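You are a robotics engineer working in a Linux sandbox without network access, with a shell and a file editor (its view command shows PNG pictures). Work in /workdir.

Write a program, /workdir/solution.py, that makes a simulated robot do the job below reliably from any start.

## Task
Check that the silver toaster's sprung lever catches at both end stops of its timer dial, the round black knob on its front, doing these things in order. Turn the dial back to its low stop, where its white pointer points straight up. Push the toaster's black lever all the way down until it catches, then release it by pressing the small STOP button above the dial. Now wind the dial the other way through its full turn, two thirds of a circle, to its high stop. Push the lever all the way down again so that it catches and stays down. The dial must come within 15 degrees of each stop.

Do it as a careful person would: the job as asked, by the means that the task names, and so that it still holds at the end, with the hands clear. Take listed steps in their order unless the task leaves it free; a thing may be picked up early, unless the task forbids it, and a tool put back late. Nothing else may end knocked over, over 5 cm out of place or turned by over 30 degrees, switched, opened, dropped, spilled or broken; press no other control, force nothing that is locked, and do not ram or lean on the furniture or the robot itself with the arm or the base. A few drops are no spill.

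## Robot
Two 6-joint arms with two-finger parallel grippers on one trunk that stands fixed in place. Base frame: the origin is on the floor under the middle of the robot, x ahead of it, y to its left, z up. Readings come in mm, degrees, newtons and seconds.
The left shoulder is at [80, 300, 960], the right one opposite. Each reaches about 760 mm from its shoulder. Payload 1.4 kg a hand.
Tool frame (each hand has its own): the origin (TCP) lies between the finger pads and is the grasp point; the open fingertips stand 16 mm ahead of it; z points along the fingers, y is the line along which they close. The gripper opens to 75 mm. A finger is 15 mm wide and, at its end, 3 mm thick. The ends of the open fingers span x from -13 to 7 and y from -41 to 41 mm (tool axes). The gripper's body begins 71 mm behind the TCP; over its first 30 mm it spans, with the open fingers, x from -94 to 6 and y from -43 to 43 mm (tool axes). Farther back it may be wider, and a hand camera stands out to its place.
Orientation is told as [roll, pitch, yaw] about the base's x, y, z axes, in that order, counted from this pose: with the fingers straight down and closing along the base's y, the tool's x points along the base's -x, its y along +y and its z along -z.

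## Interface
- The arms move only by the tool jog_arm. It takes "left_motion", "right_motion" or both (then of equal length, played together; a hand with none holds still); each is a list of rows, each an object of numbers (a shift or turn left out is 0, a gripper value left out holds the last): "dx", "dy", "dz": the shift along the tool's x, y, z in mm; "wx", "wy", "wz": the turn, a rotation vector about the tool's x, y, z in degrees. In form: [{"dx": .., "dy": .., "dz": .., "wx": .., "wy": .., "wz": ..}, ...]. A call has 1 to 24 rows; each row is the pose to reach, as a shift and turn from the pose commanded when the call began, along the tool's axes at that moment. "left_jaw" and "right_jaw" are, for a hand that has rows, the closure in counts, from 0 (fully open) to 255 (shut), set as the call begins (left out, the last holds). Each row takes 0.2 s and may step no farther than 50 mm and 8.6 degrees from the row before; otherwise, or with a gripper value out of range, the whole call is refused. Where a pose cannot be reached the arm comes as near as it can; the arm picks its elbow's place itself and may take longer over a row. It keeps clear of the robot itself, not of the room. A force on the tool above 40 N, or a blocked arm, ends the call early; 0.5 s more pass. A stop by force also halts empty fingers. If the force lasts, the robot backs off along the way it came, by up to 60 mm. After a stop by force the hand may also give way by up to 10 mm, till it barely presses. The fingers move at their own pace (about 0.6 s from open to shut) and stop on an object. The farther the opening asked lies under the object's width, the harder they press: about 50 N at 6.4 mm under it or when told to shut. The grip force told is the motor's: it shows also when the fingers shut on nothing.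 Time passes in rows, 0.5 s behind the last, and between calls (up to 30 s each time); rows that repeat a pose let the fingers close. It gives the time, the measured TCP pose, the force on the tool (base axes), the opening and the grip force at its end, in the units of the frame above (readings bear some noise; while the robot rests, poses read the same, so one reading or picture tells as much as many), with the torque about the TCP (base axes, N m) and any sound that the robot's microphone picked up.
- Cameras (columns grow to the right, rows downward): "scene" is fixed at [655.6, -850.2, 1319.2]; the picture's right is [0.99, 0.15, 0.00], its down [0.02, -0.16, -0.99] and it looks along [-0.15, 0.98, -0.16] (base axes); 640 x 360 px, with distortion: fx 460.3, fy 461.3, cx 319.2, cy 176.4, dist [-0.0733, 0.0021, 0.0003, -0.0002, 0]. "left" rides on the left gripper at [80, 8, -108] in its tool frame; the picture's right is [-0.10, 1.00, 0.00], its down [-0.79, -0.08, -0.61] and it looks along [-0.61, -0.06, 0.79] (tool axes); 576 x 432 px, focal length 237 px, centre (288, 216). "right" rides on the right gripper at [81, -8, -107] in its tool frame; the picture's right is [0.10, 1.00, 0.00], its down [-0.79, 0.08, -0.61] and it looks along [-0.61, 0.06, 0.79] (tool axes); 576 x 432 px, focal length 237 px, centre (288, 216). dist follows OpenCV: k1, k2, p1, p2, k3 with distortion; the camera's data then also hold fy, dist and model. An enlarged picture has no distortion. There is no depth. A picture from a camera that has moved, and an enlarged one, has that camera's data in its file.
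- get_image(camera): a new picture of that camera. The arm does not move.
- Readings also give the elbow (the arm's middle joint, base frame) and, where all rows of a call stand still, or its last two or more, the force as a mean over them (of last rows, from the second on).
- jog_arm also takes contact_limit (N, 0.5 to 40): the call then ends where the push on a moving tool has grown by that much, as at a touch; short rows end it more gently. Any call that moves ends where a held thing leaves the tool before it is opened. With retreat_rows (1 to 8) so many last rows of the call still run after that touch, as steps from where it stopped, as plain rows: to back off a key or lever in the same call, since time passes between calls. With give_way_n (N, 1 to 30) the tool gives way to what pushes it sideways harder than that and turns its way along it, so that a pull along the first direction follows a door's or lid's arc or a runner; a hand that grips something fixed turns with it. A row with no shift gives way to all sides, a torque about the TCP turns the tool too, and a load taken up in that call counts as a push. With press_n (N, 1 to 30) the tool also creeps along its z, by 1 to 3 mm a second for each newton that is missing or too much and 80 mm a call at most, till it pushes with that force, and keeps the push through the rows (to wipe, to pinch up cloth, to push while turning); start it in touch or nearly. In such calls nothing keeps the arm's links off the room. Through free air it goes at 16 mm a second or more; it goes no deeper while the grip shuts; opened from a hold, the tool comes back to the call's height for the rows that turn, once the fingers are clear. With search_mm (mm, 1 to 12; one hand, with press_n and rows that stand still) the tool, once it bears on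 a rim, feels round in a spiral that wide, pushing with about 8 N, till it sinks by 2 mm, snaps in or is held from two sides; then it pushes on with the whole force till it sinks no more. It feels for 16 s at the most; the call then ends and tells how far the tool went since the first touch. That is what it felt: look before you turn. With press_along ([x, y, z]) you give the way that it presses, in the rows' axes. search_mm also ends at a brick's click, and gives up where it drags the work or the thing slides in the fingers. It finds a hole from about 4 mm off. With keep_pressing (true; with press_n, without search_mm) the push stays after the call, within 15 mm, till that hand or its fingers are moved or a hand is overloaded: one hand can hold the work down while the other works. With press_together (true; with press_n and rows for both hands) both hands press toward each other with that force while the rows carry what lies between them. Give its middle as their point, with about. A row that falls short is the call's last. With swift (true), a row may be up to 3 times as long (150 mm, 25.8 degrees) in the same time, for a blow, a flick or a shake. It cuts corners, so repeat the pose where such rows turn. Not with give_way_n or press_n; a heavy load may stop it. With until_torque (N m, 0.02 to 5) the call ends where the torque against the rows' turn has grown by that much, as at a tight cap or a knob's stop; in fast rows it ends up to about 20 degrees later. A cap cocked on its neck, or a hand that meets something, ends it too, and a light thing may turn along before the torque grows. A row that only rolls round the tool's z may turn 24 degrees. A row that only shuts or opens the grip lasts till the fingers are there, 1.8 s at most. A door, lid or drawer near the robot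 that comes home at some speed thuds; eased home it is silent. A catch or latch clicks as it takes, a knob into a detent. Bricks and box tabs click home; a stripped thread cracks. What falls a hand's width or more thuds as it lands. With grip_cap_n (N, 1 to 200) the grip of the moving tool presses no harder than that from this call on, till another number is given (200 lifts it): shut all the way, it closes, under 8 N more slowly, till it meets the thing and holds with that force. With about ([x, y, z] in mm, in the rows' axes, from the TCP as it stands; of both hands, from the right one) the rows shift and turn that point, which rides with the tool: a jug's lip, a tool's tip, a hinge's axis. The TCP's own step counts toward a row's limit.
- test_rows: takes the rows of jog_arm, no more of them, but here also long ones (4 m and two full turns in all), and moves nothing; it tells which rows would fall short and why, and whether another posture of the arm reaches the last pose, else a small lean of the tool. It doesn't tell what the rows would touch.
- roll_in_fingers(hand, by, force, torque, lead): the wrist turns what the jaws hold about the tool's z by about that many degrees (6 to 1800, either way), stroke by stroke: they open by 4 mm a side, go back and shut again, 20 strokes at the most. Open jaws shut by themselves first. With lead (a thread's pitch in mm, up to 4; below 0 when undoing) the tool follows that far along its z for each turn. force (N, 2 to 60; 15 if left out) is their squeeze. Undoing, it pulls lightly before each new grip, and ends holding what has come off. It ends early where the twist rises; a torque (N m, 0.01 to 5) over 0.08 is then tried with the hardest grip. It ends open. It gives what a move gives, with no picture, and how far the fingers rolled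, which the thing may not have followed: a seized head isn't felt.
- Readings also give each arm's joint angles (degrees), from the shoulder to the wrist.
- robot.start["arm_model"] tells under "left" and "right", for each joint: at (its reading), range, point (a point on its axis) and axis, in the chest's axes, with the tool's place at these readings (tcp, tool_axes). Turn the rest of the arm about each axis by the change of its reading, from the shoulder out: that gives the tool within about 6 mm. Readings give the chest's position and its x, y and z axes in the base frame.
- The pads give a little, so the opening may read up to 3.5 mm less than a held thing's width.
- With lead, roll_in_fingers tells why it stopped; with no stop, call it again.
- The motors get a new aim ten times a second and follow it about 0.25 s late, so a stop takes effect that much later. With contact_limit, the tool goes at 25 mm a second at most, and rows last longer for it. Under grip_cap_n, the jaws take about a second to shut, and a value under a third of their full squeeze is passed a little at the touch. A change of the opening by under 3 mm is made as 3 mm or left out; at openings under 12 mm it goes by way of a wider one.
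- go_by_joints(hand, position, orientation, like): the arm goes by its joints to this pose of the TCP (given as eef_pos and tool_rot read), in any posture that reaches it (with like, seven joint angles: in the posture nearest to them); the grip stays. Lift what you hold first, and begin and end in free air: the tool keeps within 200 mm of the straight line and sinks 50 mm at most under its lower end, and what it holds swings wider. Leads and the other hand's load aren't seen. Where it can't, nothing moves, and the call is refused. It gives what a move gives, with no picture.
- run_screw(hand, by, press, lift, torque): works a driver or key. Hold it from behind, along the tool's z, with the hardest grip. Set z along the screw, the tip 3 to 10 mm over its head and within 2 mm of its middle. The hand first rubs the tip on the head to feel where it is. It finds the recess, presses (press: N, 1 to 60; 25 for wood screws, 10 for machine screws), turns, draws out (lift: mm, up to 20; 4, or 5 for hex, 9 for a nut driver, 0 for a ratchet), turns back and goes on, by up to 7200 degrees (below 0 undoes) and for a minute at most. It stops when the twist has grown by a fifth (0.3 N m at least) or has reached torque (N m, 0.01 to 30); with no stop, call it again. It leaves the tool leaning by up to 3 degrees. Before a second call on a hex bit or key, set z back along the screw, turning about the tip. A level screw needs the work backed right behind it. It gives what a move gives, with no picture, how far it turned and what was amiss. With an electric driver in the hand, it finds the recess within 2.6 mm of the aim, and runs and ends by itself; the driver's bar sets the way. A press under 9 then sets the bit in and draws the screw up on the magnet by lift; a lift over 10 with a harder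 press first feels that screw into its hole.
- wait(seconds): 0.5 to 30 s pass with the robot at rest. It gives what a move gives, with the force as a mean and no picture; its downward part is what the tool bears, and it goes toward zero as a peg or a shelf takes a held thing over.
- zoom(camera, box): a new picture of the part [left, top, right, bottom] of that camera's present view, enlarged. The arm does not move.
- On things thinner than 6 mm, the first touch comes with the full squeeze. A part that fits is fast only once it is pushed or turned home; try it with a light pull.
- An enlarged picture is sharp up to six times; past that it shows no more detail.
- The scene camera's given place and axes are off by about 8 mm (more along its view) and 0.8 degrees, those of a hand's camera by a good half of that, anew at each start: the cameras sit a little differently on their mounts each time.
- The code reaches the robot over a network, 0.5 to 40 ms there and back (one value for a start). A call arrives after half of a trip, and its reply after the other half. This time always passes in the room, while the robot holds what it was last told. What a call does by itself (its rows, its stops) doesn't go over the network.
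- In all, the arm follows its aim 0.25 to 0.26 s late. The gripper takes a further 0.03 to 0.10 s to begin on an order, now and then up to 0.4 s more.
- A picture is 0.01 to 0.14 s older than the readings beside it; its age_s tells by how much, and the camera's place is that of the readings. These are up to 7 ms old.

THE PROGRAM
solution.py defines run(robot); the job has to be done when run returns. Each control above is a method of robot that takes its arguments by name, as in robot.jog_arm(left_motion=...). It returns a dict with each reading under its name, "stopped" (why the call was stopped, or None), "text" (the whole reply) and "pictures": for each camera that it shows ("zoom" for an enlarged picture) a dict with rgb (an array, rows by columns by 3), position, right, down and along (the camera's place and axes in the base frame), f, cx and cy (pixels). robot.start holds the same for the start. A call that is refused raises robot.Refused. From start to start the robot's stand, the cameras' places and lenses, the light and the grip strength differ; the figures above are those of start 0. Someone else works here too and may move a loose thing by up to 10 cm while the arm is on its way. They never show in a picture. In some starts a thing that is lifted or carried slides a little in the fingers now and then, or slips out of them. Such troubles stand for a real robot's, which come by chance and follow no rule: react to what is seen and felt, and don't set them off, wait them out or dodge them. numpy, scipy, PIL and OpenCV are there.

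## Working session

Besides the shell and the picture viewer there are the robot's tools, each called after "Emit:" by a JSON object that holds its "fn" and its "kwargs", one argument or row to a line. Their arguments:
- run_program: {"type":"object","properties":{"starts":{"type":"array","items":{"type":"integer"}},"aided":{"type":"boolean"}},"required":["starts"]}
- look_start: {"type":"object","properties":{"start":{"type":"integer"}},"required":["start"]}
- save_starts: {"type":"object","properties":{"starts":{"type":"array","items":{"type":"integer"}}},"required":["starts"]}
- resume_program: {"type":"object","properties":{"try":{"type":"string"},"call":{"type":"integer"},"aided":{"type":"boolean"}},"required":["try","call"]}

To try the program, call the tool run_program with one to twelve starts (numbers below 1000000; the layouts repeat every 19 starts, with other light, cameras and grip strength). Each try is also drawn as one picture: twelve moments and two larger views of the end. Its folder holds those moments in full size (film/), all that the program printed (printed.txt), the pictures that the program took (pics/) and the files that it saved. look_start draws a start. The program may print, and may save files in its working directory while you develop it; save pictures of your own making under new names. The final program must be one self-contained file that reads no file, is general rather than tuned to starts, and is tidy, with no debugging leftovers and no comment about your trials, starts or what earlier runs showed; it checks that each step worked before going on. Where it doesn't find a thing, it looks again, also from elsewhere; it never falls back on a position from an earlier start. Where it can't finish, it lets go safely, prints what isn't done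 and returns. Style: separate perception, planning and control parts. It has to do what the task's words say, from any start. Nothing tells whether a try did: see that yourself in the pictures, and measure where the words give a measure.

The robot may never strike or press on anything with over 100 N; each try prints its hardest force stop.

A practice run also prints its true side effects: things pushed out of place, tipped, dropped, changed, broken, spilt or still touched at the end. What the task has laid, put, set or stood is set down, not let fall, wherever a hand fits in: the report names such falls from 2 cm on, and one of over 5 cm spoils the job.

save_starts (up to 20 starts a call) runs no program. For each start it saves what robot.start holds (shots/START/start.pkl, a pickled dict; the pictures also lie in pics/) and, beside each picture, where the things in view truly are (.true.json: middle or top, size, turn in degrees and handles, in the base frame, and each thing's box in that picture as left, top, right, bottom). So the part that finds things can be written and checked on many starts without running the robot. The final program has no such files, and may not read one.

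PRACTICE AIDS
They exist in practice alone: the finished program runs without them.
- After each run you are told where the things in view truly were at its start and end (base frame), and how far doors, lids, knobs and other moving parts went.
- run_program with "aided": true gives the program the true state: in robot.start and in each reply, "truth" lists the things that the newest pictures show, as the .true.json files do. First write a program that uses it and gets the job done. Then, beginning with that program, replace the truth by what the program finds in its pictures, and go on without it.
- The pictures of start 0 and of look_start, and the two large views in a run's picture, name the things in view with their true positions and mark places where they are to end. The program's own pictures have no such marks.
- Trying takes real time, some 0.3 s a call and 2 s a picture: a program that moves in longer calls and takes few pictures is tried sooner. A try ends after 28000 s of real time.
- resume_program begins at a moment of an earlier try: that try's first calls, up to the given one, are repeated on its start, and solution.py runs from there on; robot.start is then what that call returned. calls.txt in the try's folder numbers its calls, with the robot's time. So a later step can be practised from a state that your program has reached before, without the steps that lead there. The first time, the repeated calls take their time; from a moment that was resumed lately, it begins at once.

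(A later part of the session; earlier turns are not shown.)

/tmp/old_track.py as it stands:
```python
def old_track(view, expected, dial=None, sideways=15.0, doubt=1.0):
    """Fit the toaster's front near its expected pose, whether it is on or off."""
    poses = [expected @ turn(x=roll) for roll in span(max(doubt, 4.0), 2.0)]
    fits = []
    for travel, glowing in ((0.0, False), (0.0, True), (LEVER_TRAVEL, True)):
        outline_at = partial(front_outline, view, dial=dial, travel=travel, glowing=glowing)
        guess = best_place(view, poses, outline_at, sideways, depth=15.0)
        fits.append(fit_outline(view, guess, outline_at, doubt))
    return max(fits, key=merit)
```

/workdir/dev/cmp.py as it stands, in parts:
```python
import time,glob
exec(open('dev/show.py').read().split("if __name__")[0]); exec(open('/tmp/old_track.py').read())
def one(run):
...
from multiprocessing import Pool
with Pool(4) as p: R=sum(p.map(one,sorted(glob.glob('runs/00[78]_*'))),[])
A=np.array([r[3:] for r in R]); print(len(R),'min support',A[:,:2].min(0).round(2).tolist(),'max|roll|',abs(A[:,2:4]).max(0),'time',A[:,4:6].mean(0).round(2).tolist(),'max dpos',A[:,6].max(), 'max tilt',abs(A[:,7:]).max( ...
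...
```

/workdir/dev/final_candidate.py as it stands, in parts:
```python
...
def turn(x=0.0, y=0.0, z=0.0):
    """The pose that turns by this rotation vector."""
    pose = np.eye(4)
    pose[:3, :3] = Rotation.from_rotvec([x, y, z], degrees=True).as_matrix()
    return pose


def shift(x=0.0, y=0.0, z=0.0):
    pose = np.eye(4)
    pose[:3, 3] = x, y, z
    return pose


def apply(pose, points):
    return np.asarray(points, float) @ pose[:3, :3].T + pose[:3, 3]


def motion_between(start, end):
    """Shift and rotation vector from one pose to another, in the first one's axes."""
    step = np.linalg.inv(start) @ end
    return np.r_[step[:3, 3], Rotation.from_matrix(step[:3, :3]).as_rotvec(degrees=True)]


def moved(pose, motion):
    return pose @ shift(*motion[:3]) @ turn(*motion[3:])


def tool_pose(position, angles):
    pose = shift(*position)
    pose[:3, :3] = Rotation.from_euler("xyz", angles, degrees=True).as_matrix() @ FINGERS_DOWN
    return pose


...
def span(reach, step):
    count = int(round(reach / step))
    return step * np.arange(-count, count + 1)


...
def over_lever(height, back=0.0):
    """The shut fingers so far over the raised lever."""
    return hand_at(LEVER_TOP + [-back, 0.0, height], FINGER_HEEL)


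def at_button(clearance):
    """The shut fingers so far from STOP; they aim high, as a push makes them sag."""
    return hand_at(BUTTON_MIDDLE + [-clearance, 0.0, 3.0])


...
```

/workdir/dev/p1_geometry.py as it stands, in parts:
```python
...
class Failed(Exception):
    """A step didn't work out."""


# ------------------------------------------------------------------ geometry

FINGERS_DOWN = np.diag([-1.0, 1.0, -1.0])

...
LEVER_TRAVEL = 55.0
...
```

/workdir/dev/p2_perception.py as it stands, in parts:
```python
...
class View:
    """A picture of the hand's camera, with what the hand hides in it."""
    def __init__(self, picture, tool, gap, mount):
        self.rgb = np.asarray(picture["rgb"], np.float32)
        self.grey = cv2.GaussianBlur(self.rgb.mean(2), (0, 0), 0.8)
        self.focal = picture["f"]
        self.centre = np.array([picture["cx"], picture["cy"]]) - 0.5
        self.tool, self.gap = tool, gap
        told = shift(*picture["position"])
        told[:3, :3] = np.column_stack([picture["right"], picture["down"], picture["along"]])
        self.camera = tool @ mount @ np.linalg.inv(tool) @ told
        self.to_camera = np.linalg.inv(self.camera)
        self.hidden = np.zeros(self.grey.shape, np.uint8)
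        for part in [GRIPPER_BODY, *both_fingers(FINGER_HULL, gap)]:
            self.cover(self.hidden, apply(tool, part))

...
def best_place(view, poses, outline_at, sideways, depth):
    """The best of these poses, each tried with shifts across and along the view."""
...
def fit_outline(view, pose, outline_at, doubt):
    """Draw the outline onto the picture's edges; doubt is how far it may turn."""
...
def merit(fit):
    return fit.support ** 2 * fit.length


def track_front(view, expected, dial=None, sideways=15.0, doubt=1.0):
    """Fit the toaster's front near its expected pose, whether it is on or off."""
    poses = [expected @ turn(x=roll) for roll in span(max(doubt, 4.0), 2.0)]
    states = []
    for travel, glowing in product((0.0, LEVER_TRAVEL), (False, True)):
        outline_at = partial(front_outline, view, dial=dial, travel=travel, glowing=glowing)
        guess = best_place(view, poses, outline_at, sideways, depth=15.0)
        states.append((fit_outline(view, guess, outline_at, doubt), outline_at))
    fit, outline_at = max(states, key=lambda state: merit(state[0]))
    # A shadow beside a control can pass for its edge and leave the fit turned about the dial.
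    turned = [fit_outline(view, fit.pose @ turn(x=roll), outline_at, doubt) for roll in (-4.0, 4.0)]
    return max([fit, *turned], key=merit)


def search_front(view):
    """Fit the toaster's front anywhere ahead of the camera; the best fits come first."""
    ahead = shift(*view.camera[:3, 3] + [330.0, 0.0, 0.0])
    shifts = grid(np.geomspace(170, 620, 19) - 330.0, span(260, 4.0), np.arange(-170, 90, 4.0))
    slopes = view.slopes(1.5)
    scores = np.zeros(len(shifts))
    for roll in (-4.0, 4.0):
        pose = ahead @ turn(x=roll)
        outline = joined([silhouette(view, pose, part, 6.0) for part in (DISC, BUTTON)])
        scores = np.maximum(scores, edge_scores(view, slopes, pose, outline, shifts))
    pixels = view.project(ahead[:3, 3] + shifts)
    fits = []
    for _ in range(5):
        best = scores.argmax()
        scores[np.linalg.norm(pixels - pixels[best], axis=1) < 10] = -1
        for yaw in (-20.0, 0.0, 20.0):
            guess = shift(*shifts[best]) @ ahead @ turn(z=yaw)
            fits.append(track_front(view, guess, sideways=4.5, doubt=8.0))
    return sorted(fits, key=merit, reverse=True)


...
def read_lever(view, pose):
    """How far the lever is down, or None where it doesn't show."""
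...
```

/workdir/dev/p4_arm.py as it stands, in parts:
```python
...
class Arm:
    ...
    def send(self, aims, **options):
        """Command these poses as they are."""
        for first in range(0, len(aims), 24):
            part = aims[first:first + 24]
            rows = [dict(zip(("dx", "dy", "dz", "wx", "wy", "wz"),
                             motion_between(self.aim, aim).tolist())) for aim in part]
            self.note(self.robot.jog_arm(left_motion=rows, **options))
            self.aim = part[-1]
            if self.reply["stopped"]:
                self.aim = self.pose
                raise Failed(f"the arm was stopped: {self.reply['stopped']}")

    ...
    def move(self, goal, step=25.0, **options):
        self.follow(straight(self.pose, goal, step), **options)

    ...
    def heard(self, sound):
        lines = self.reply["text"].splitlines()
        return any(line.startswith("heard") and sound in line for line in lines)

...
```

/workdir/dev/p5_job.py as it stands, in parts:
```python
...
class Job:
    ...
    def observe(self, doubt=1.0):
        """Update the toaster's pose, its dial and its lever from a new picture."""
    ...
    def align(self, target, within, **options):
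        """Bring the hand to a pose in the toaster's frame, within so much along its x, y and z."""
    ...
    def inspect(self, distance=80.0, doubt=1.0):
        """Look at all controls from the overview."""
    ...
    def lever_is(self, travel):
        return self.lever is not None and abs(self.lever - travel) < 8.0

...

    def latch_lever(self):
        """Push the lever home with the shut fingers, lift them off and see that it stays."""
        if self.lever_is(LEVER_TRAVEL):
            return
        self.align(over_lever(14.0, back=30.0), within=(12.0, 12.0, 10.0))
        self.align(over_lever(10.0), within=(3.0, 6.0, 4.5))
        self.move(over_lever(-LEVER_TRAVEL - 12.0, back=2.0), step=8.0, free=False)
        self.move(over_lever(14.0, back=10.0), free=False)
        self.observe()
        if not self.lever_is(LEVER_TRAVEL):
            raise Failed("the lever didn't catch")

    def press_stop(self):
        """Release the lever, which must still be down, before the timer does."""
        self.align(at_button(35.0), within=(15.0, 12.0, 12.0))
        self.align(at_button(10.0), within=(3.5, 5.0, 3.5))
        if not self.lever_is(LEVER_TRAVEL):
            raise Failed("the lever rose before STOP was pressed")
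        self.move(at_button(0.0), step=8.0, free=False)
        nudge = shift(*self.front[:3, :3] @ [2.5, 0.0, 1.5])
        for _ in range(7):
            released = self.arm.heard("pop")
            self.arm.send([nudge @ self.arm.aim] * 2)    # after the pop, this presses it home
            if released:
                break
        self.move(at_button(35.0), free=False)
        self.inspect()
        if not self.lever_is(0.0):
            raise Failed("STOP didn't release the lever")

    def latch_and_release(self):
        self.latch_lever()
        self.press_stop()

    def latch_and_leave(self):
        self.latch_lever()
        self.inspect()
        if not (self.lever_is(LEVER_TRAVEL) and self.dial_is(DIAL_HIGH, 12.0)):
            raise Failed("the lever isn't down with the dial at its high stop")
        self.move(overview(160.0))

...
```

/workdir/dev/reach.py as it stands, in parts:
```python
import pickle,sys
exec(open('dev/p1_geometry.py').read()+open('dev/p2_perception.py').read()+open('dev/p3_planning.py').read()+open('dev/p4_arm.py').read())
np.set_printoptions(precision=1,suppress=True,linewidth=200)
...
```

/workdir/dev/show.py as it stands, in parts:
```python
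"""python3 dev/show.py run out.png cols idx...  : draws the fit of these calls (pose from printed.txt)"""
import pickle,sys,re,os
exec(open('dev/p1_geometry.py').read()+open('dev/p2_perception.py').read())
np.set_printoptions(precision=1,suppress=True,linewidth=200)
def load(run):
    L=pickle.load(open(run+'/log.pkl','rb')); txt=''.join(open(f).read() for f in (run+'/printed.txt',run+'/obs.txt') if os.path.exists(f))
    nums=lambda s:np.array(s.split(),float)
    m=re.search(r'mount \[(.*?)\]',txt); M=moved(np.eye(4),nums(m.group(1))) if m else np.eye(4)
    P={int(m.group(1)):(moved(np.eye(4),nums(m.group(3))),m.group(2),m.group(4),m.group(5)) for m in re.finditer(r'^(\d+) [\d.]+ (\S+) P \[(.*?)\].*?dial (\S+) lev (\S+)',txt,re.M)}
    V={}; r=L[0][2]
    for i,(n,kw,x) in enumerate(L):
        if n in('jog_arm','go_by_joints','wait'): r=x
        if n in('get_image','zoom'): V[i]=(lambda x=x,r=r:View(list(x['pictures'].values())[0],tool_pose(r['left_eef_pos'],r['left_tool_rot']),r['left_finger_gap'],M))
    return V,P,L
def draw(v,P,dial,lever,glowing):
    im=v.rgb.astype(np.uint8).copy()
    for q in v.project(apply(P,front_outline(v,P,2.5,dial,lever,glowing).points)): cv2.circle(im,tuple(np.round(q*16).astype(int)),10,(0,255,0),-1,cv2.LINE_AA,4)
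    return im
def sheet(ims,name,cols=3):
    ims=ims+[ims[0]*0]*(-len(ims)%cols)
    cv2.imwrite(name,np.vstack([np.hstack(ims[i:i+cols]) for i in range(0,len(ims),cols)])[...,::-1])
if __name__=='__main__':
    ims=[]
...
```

View /workdir/pics/s.png

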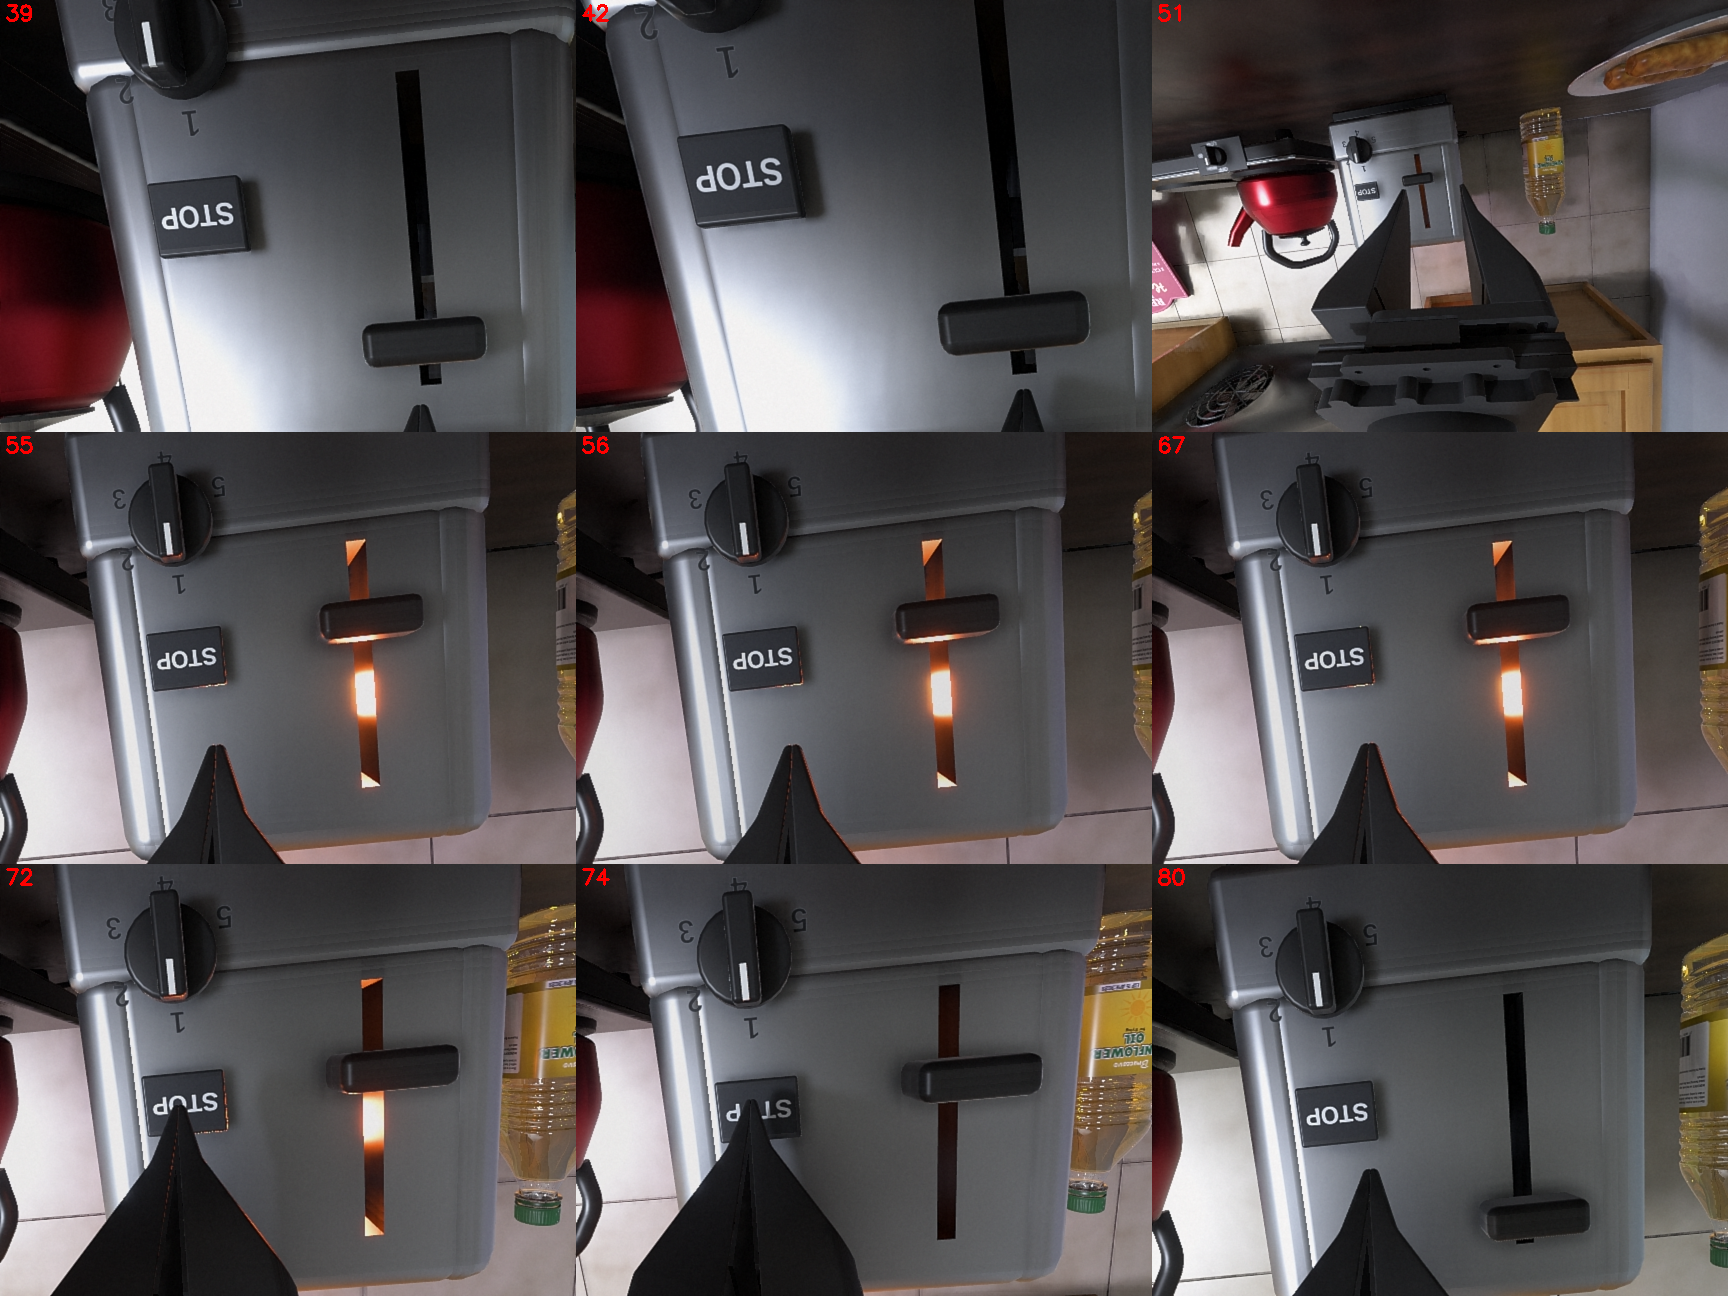

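```bash
cd /workdir && cat runs/011_start3307/pics/055_zoom.json; cat > dev/one.py <<'EOF'
import json
exec(open('dev/show.py').read().split("if __name__")[0])
V,P,L=load('runs/012_start3307')
print('rerun push end',L[34][2]['left_eef_pos'],L[34][2]['left_tool_rot'])
M=moved(np.eye(4),np.array([-1.1,3.4,-1.7,-0.6,0,0.1]))
def told(p):
    T=shift(*p['position']); T[:3,:3]=np.column_stack([p['right'],p['down'],p['along']]); return T
r=L[7][2]; cam_in_tool=np.linalg.inv(tool_pose(r['left_eef_pos'],r['left_tool_rot']))@told(L[8][2]['pictures']['zoom'])
def view(n,gap):
    d='runs/011_start3307/pics/'+n; p=json.load(open(d+'.json')); p['rgb']=cv2.imread(d+'.png')[...,::-1]
    return View(p,told(p)@np.linalg.inv(cam_in_tool),gap,M)
v=view('051_left',31.9); F=search_front(v)
for f in F[:4]: print('search',motion_between(np.eye(4),f.pose),round(f.support,2),f.length)
ims=[]
for n in('055_zoom','067_zoom'):
    v=view(n,0.0)
    for ex,name in ((F[0].pose,'search'),(P[8][0],'good')):
        for sw in (15,30):
            f=track_front(v,ex,None,sw,4.0); print(n,name,sw,motion_between(np.eye(4),f.pose),round(f.support,2),f.length)
        ims.append(draw(v,f.pose,None,55,True))
        for travel,glow in product((0,55),(False,True)):
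            oa=partial(front_outline,v,dial=None,travel=travel,glowing=glow)
            g=best_place(v,[ex@turn(x=k) for k in span(4,2)],oa,15,15); f=fit_outline(v,g,oa,4.0)
            print('     ',travel,glow,motion_between(np.eye(4),f.pose),round(f.support,2),f.length,round(merit(f)))
sheet(ims,'pics/s.png',2)
EOF
python3 dev/one.py
```

```text
{"position": [322.2, 9.1, 1053.0], "right": [0.01, 0.9993, 0.0362], "down": [-0.2467, -0.0326, 0.9686], "along": [0.969, -0.0186, 0.2461], "f": 606.1, "cx": 235.6, "cy": 388.5, "age_s": 0.025}rerun push end [573.0, 63.6, 1054.5] [-10.9, -70.6, 12.7]
search [ 598.9   -7.4 1003.8   -3.1   -1.6    1.7] 0.95 471.0
search [ 598.8   -7.3 1003.8   -3.2   -1.6    2. ] 0.95 468.0
search [ 598.8   -7.3 1003.8   -3.2   -1.6    2.1] 0.95 468.0
search [ 618.5   -2.6 1004.9   -3.6   -2.2   19.4] 0.77 381.0
055_zoom search 15 [595.1 -12.8 996.   -3.7  -3.3   2.7] 0.57 190.5
055_zoom search 30 [595.1 -12.8 996.   -3.7  -3.3   2.7] 0.57 190.5
      0 False [600.5  -7.9 995.4  -6.9  -2.5   1.6] 0.24 123.0 7
      0 True [595.2 -12.9 996.   -3.7  -3.3   2.5] 0.57 189.0 61
      55 False [603.6  -9.9 995.   -4.1  -1.8  -2.9] 0.45 231.0 47
      55 True [601.9  -9.3 994.6  -3.9   1.2   8.6] 0.54 180.0 52
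055_zoom good 15 [599.9 -10.6 995.6  -4.7  -2.4  -7.6] 0.58 196.5
055_zoom good 30 [599.9 -10.6 995.6  -4.7  -2.4  -7.6] 0.58 196.5
      0 False [599.2 -10.9 996.5  -9.3  -7.4  -7.4] 0.2 103.5 4
      0 True [595.1 -12.8 996.   -3.7  -3.3   2.5] 0.57 189.0 61
      55 False [603.  -10.  995.1  -4.2  -1.8  -3. ] 0.44 225.0 43
      55 True [599.9 -10.6 995.6  -4.7  -2.4  -7.6] 0.58 196.5 67
067_zoom search 15 [594.9 -12.9 995.9  -3.5  -3.3  -0.8] 0.72 241.5
067_zoom search 30 [594.9 -12.9 995.9  -3.5  -3.3  -0.8] 0.72 241.5
      0 False [599.1 -13.8 994.7   1.5  -0.9  -5.6] 0.28 141.0 11
      0 True [595.4 -12.8 995.8  -3.7  -3.3   2.3] 0.59 196.5 69
      55 False [601.3 -10.3 995.1  -4.3  -1.9  -4.5] 0.47 240.0 53
      55 True [599.4 -10.5 995.4  -4.6  -2.1  -7.3] 0.6 199.5 71
067_zoom good 15 [595.1 -12.9 995.8  -3.5  -2.6   0.6] 0.71 238.5
067_zoom good 30 [595.1 -12.9 995.8  -3.5  -2.6   0.6] 0.71 238.5
      0 False [598.3 -10.7 996.5  -7.4  -9.1  -0. ] 0.21 109.5 5
      0 True [595.4 -12.8 995.8  -3.7  -3.3   2.7] 0.59 196.5 69
      55 False [601.3 -10.3 995.1  -4.3  -1.8  -4.2] 0.46 235.5 50
      55 True [595.1 -12.9 995.8  -3.5  -2.6   0.6] 0.71 238.5 119
```

View /workdir/pics/s.png

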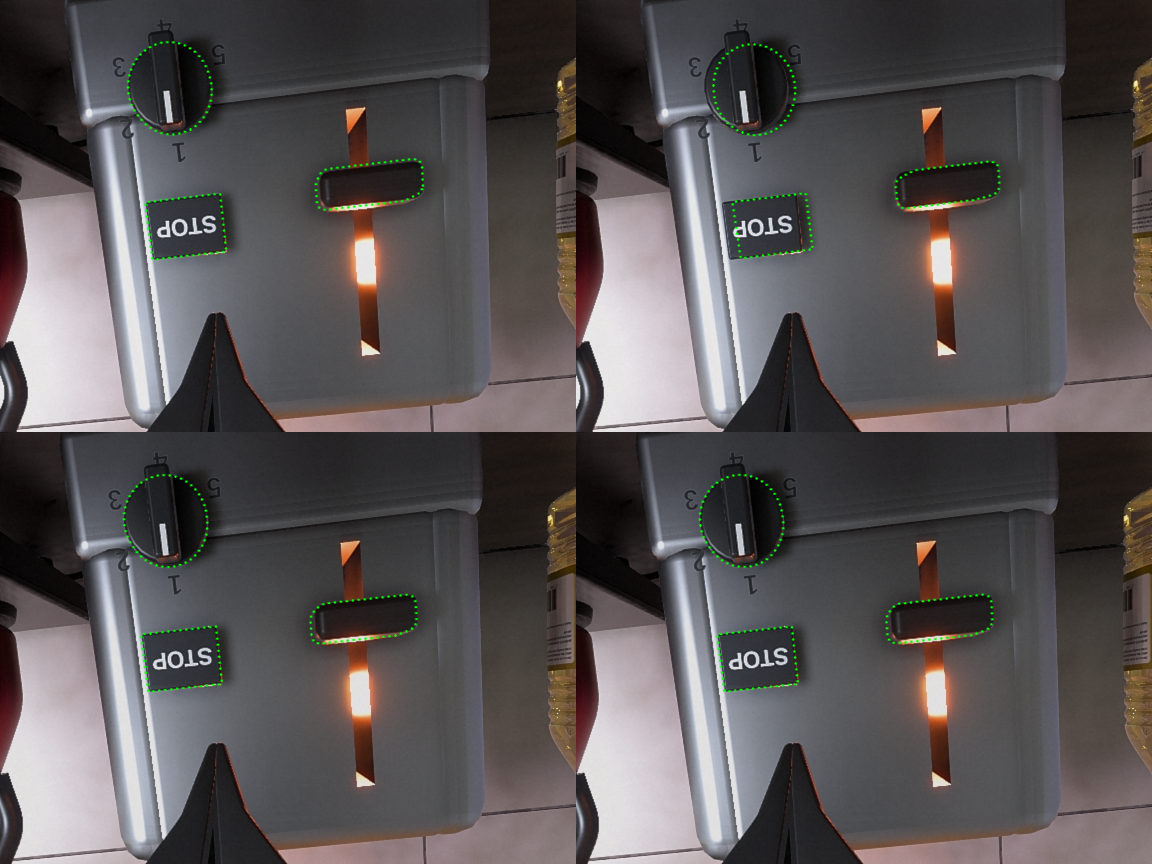

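```bash
cd /workdir && python3 - <<'EOF'
def edit(p,pairs):
    s=open(p).read()
    for a,b in pairs:
        assert s.count(a)==1,(p,a,s.count(a)); s=s.replace(a,b)
    open(p,'w').write(s)
s=open('dev/p2_perception.py').read()
old=s[s.index("def track_front"):s.index("def search_front")]
open('/tmp/old_track.py','w').write(old.replace('def track_front','def old_track'))
edit('dev/p2_perception.py',[(old,'''def track_front(view, expected, dial=None, sideways=15.0, doubt=1.0):
    """Fit the toaster's front near its expected pose, whether it is on or off.

    A shadow beside a control can pass for its edge, so the fit sets out from several guesses.
    """
    poses = [expected @ turn(x=roll) for roll in span(max(doubt, 4.0), 2.0)]
    states = [partial(front_outline, view, dial=dial, travel=travel, glowing=glowing)
              for travel, glowing in product((0.0, LEVER_TRAVEL), (False, True))]
    guesses = [best_place(view, poses, state, sideways, depth=15.0) for state in states]
    fits = [(fit_outline(view, guess, state, doubt), state)
            for guess, state in product([expected, *guesses], states)]
    fit, state = max(fits, key=lambda pair: merit(pair[0]))
    turned = [fit_outline(view, fit.pose @ turn(x=roll), state, doubt) for roll in (-4.0, 4.0)]
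    return max([fit, *turned], key=merit)


''')])
edit('dev/p1_geometry.py',[('''    """A step didn't work out."""
''','''    """A step didn't work out."""


class Stopped(Failed):
    """The robot ended a move early."""
''')])
edit('dev/p4_arm.py',[('raise Failed(f"the arm was stopped','raise Stopped(f"the arm was stopped')])
s=open('dev/p5_job.py').read()
old=s[s.index("    def latch_lever"):s.index("    def latch_and_leave")]
edit('dev/p5_job.py',[(old,'''    def latch_lever(self):
        """Push the lever home with the shut fingers, lift them off and see that it stays."""
        self.align(over_lever(14.0, back=30.0), within=(12.0, 12.0, 10.0))
        self.align(over_lever(10.0), within=(3.0, 6.0, 4.5))
        self.move(over_lever(8.0 - LEVER_TRAVEL, back=2.0), step=8.0, free=False)
        with suppress(Stopped):    # the lever's own stop may end this move
            self.move(over_lever(-12.0 - LEVER_TRAVEL, back=2.0), step=2.5, free=False)
        self.move(over_lever(14.0, back=10.0), free=False)
        self.observe()
        if not self.lever_is(LEVER_TRAVEL):
            raise Failed("the lever didn't catch")

    def press_stop(self):
        """Push the button in, bit by bit, to one bit past its click."""
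        self.move(at_button(0.0), step=8.0, free=False)
        nudge = shift(*self.front[:3, :3] @ [2.5, 0.0, 1.5])
        for _ in range(7):
            clicked = self.arm.heard("click")
            self.arm.send([nudge @ self.arm.aim] * 2)
            if clicked:
                break

    def release_lever(self):
        """Get the lever up; tell whether STOP did it, rather than the timer."""
        self.align(at_button(35.0), within=(15.0, 12.0, 12.0))
        self.align(at_button(10.0), within=(3.5, 5.0, 3.5))
        still_down = self.lever_is(LEVER_TRAVEL)
        if still_down:
            self.press_stop()
        self.move(at_button(35.0), free=False)
        self.inspect()
        if not self.lever_is(0.0):
            raise Failed("STOP didn't release the lever")
        return still_down

    def latch_and_release(self):
        if self.lever_is(LEVER_TRAVEL):    # its timer may be about to end, so begin afresh
            self.release_lever()
        self.latch_lever()
        if not self.release_lever():
            raise Failed("the lever rose before STOP was pressed")

'''),('''    def latch_and_leave(self):
        self.latch_lever()
''','''    def latch_and_leave(self):
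        if not self.lever_is(LEVER_TRAVEL):
            self.latch_lever()
''')])
EOF
python3 dev/one.py | grep -v "^   "; sed -i "s#runs/00\[78\]_\*#runs/0[01][0789]_*#; s/Pool(4)/Pool(2)/" dev/cmp.py; OMP_NUM_THREADS=1 timeout 570 python3 dev/cmp.py
```

```text
rerun push end [573.0, 63.6, 1054.5] [-10.9, -70.6, 12.7]
search [ 598.9   -7.4 1003.8   -3.1   -1.6    1.7] 0.95 471.0
search [ 598.7   -7.3 1003.8   -3.2   -1.6    2.1] 0.95 469.5
search [ 598.8   -7.3 1003.8   -3.2   -1.6    2.1] 0.95 468.0
search [ 618.5   -2.6 1004.9   -3.6   -2.2   19.4] 0.77 382.5
055_zoom search 15 [594.3 -12.7 996.   -3.6  -2.1   2.1] 0.64 331.5
055_zoom search 30 [594.3 -12.7 996.   -3.6  -2.1   2.1] 0.64 331.5
055_zoom good 15 [594.4 -12.8 996.   -3.7  -1.9   2.2] 0.65 337.5
055_zoom good 30 [594.4 -12.8 996.   -3.7  -1.9   2.2] 0.65 337.5
067_zoom search 15 [594.6 -12.7 995.8  -3.6  -2.    2.2] 0.63 330.0
067_zoom search 30 [594.6 -12.7 995.8  -3.6  -2.    2.2] 0.63 330.0
067_zoom good 15 [594.4 -12.8 995.7  -3.8  -1.5   2.2] 0.66 340.5
067_zoom good 30 [594.4 -12.8 995.7  -3.8  -1.5   2.2] 0.66 340.5
719 min support [0.68, 0.72] max|roll| [4.4 4. ] time [0.37, 0.68] max dpos 1.4177355176501871 max tilt [2.2 2.3]
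('runs/007_start1', 42, 'press_stop:align') [0.78, 0.79, 0.63, 0.63, 0.28, 0.59, 0.0, -1.05, 0.61]
('runs/007_start1', 46, 'press_stop:align') [0.72, 0.72, 0.9, 0.91, 0.26, 0.61, 0.01, -1.34, 0.59]
('runs/007_start1', 136, 'latch_and_leave:inspect') [0.75, 0.76, 0.27, 0.26, 0.31, 0.76, 0.01, 0.55, -0.11]
('runs/007_start6', 52, 'press_stop:align') [0.76, 0.76, 0.44, 0.44, 0.35, 0.64, 0.0, -0.57, 0.48]
('runs/007_start6', 92, 'rehearse') [0.93, 0.96, 0.58, 0.92, 0.35, 0.66, 1.42, -0.15, -0.42]
('runs/007_start7', 75, 'rehearse') [0.87, 0.87, -0.24, -2.87, 0.37, 0.58, 0.35, -0.39, 0.23]
('runs/007_start7', 107, 'latch_and_leave:inspect') [0.76, 0.76, 0.09, 0.09, 0.32, 0.58, 0.0, 0.68, 0.25]
('runs/008_start10', 102, 'latch_and_leave:inspect') [0.77, 0.77, 0.24, 0.21, 0.37, 0.61, 0.03, 0.54, 0.27]
('runs/008_start11', 40, 'press_stop:align') [0.77, 0.77, 0.48, 0.48, 0.46, 0.69, 0.0, -0.63, 0.37]
('runs/008_start11', 96, 'latch_and_leave:inspect') [0.77, 0.77, 0.24, 0.24, 0.36, 0.72, 0.0, 0.39, -0.24]
('runs/008_start12', 40, 'press_stop:align') [0.76, 0.76, 0.33, 0.34, 0.36, 0.61, 0.01, -0.16, 0.73]
('runs/008_start13', 72, 'rehearse') [0.85, 0.89, -2.83, 0.35, 0.35, 0.69, 0.32, 0.46, 0.26]
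('runs/008_start9', 38, 'press_stop:align') [0.75, 0.75, 0.33, 0.31, 0.41, 0.74, 0.0, -0.6, 0.44]
('runs/009_start1234', 38, 'press_stop:align') [0.77, 0.77, 0.21, 0.21, 0.37, 0.73, 0.0, 0.05, 0.38]
('runs/009_start14', 40, 'press_stop:align') [0.76, 0.76, 0.61, 0.61, 0.34, 0.64, 0.0, -0.83, 0.67]
('runs/009_start15', 73, 'rehearse') [0.68, 0.72, -4.45, 1.18, 0.28, 0.53, 0.51, 0.99, -0.09]
('runs/009_start17', 38, 'press_stop:align') [0.77, 0.77, 0.49, 0.49, 0.44, 0.71, 0.0, -0.41, 0.54]
('runs/010_start10', 79, 'find_toaster:inspect') [0.77, 0.77, 0.07, 0.06, 0.37, 0.67, 0.02, -0.61, 1.42]
('runs/010_start10', 189, 'latch_and_leave:inspect') [0.77, 0.77, 0.07, 0.07, 0.37, 0.69, 0.0, 0.49, 0.44]
('runs/010_start12', 62, 'latch_lever') [0.76, 0.78, 0.76, 0.71, 0.43, 0.83, 0.12, 0.01, 0.13]
('runs/010_start12', 113, 'rehearse') [0.86, 0.86, -3.99, -3.99, 0.33, 0.58, 0.0, 0.15, 0.41]
('runs/010_start12', 140, 'rehearse') [0.89, 0.89, -3.76, -3.76, 0.23, 0.7, 0.0, 0.05, 0.15]
```

```bash
cd /workdir && cat > dev/cmp2.py <<'EOF'
import os; os.environ['OMP_NUM_THREADS']='1'
import time,glob,json
exec(open('dev/show.py').read().split("if __name__")[0]); cv2.setNumThreads(1)
src=open('dev/one.py').read(); exec(src[src.index("V,P,L=load"):src.index("v=view('051")].replace("print('rerun","#"))
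good=P[8][0]
def merit(fit): return fit.support**4*fit.length
GREY={'mean':lambda c:c.mean(2),'min':lambda c:c.min(2),'blue':lambda c:c[...,2]}
def test(v,ex,d,doubt=1.0):
    out=[]
    for g in GREY.values():
        v.grey=np.ascontiguousarray(g(cv2.GaussianBlur(v.rgb,(0,0),0.8))); f=track_front(v,ex,d,15,doubt)
        tip=apply(np.linalg.inv(ex),v.tool[:3,3])
        out+=[f.support,f.length,np.linalg.norm(apply(f.pose,tip)-apply(ex,tip)),read_lever(v,f.pose) or -9]
    return out
for n in('055_zoom','067_zoom'): print(n,np.round(test(view(n,0.0),good,None,4.0),2).tolist())
def one(run):
    V,P,L=load(run); out=[]
    for i,(p,tag,d,l) in P.items():
        if l!='None' and float(l)>30 and i in V: out.append(test(V[i](),p,None if d=='None' else float(d)))
    return out
from multiprocessing import Pool
with Pool(2) as p: A=np.array(sum(p.map(one,[r for r in sorted(glob.glob('runs/*')) if os.path.exists(r+'/log.pkl') and r>='runs/007']),[]))
for k,n in enumerate(GREY):
    B=A[:,4*k:4*k+4]; print(n,len(B),'support pct',np.percentile(B[:,0],[0,5,50]).round(2).tolist(),'len min',B[:,1].min(),'err',np.percentile(B[:,2],[50,100]),'lever',B[:,3].min(),B[:,3].max())
EOF
timeout 570 python3 dev/cmp2.py
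```

```text
055_zoom [0.72, 244.5, 3.54, 55.5, 0.68, 351.0, 8.24, 55.0, 0.69, 358.5, 8.57, 55.0]
067_zoom [0.66, 340.5, 4.67, 55.5, 0.7, 361.5, 7.76, 55.0, 0.7, 364.5, 7.9, 55.0]
mean 121 support pct [0.74, 0.8, 0.9] len min 232.5 err [0.2 2.8] lever 54.0 55.5
min 121 support pct [0.76, 0.79, 0.9] len min 241.5 err [0.3 2.7] lever 54.0 55.5
blue 121 support pct [0.76, 0.79, 0.9] len min 243.0 err [0.3 2.8] lever 54.0 55.0
```

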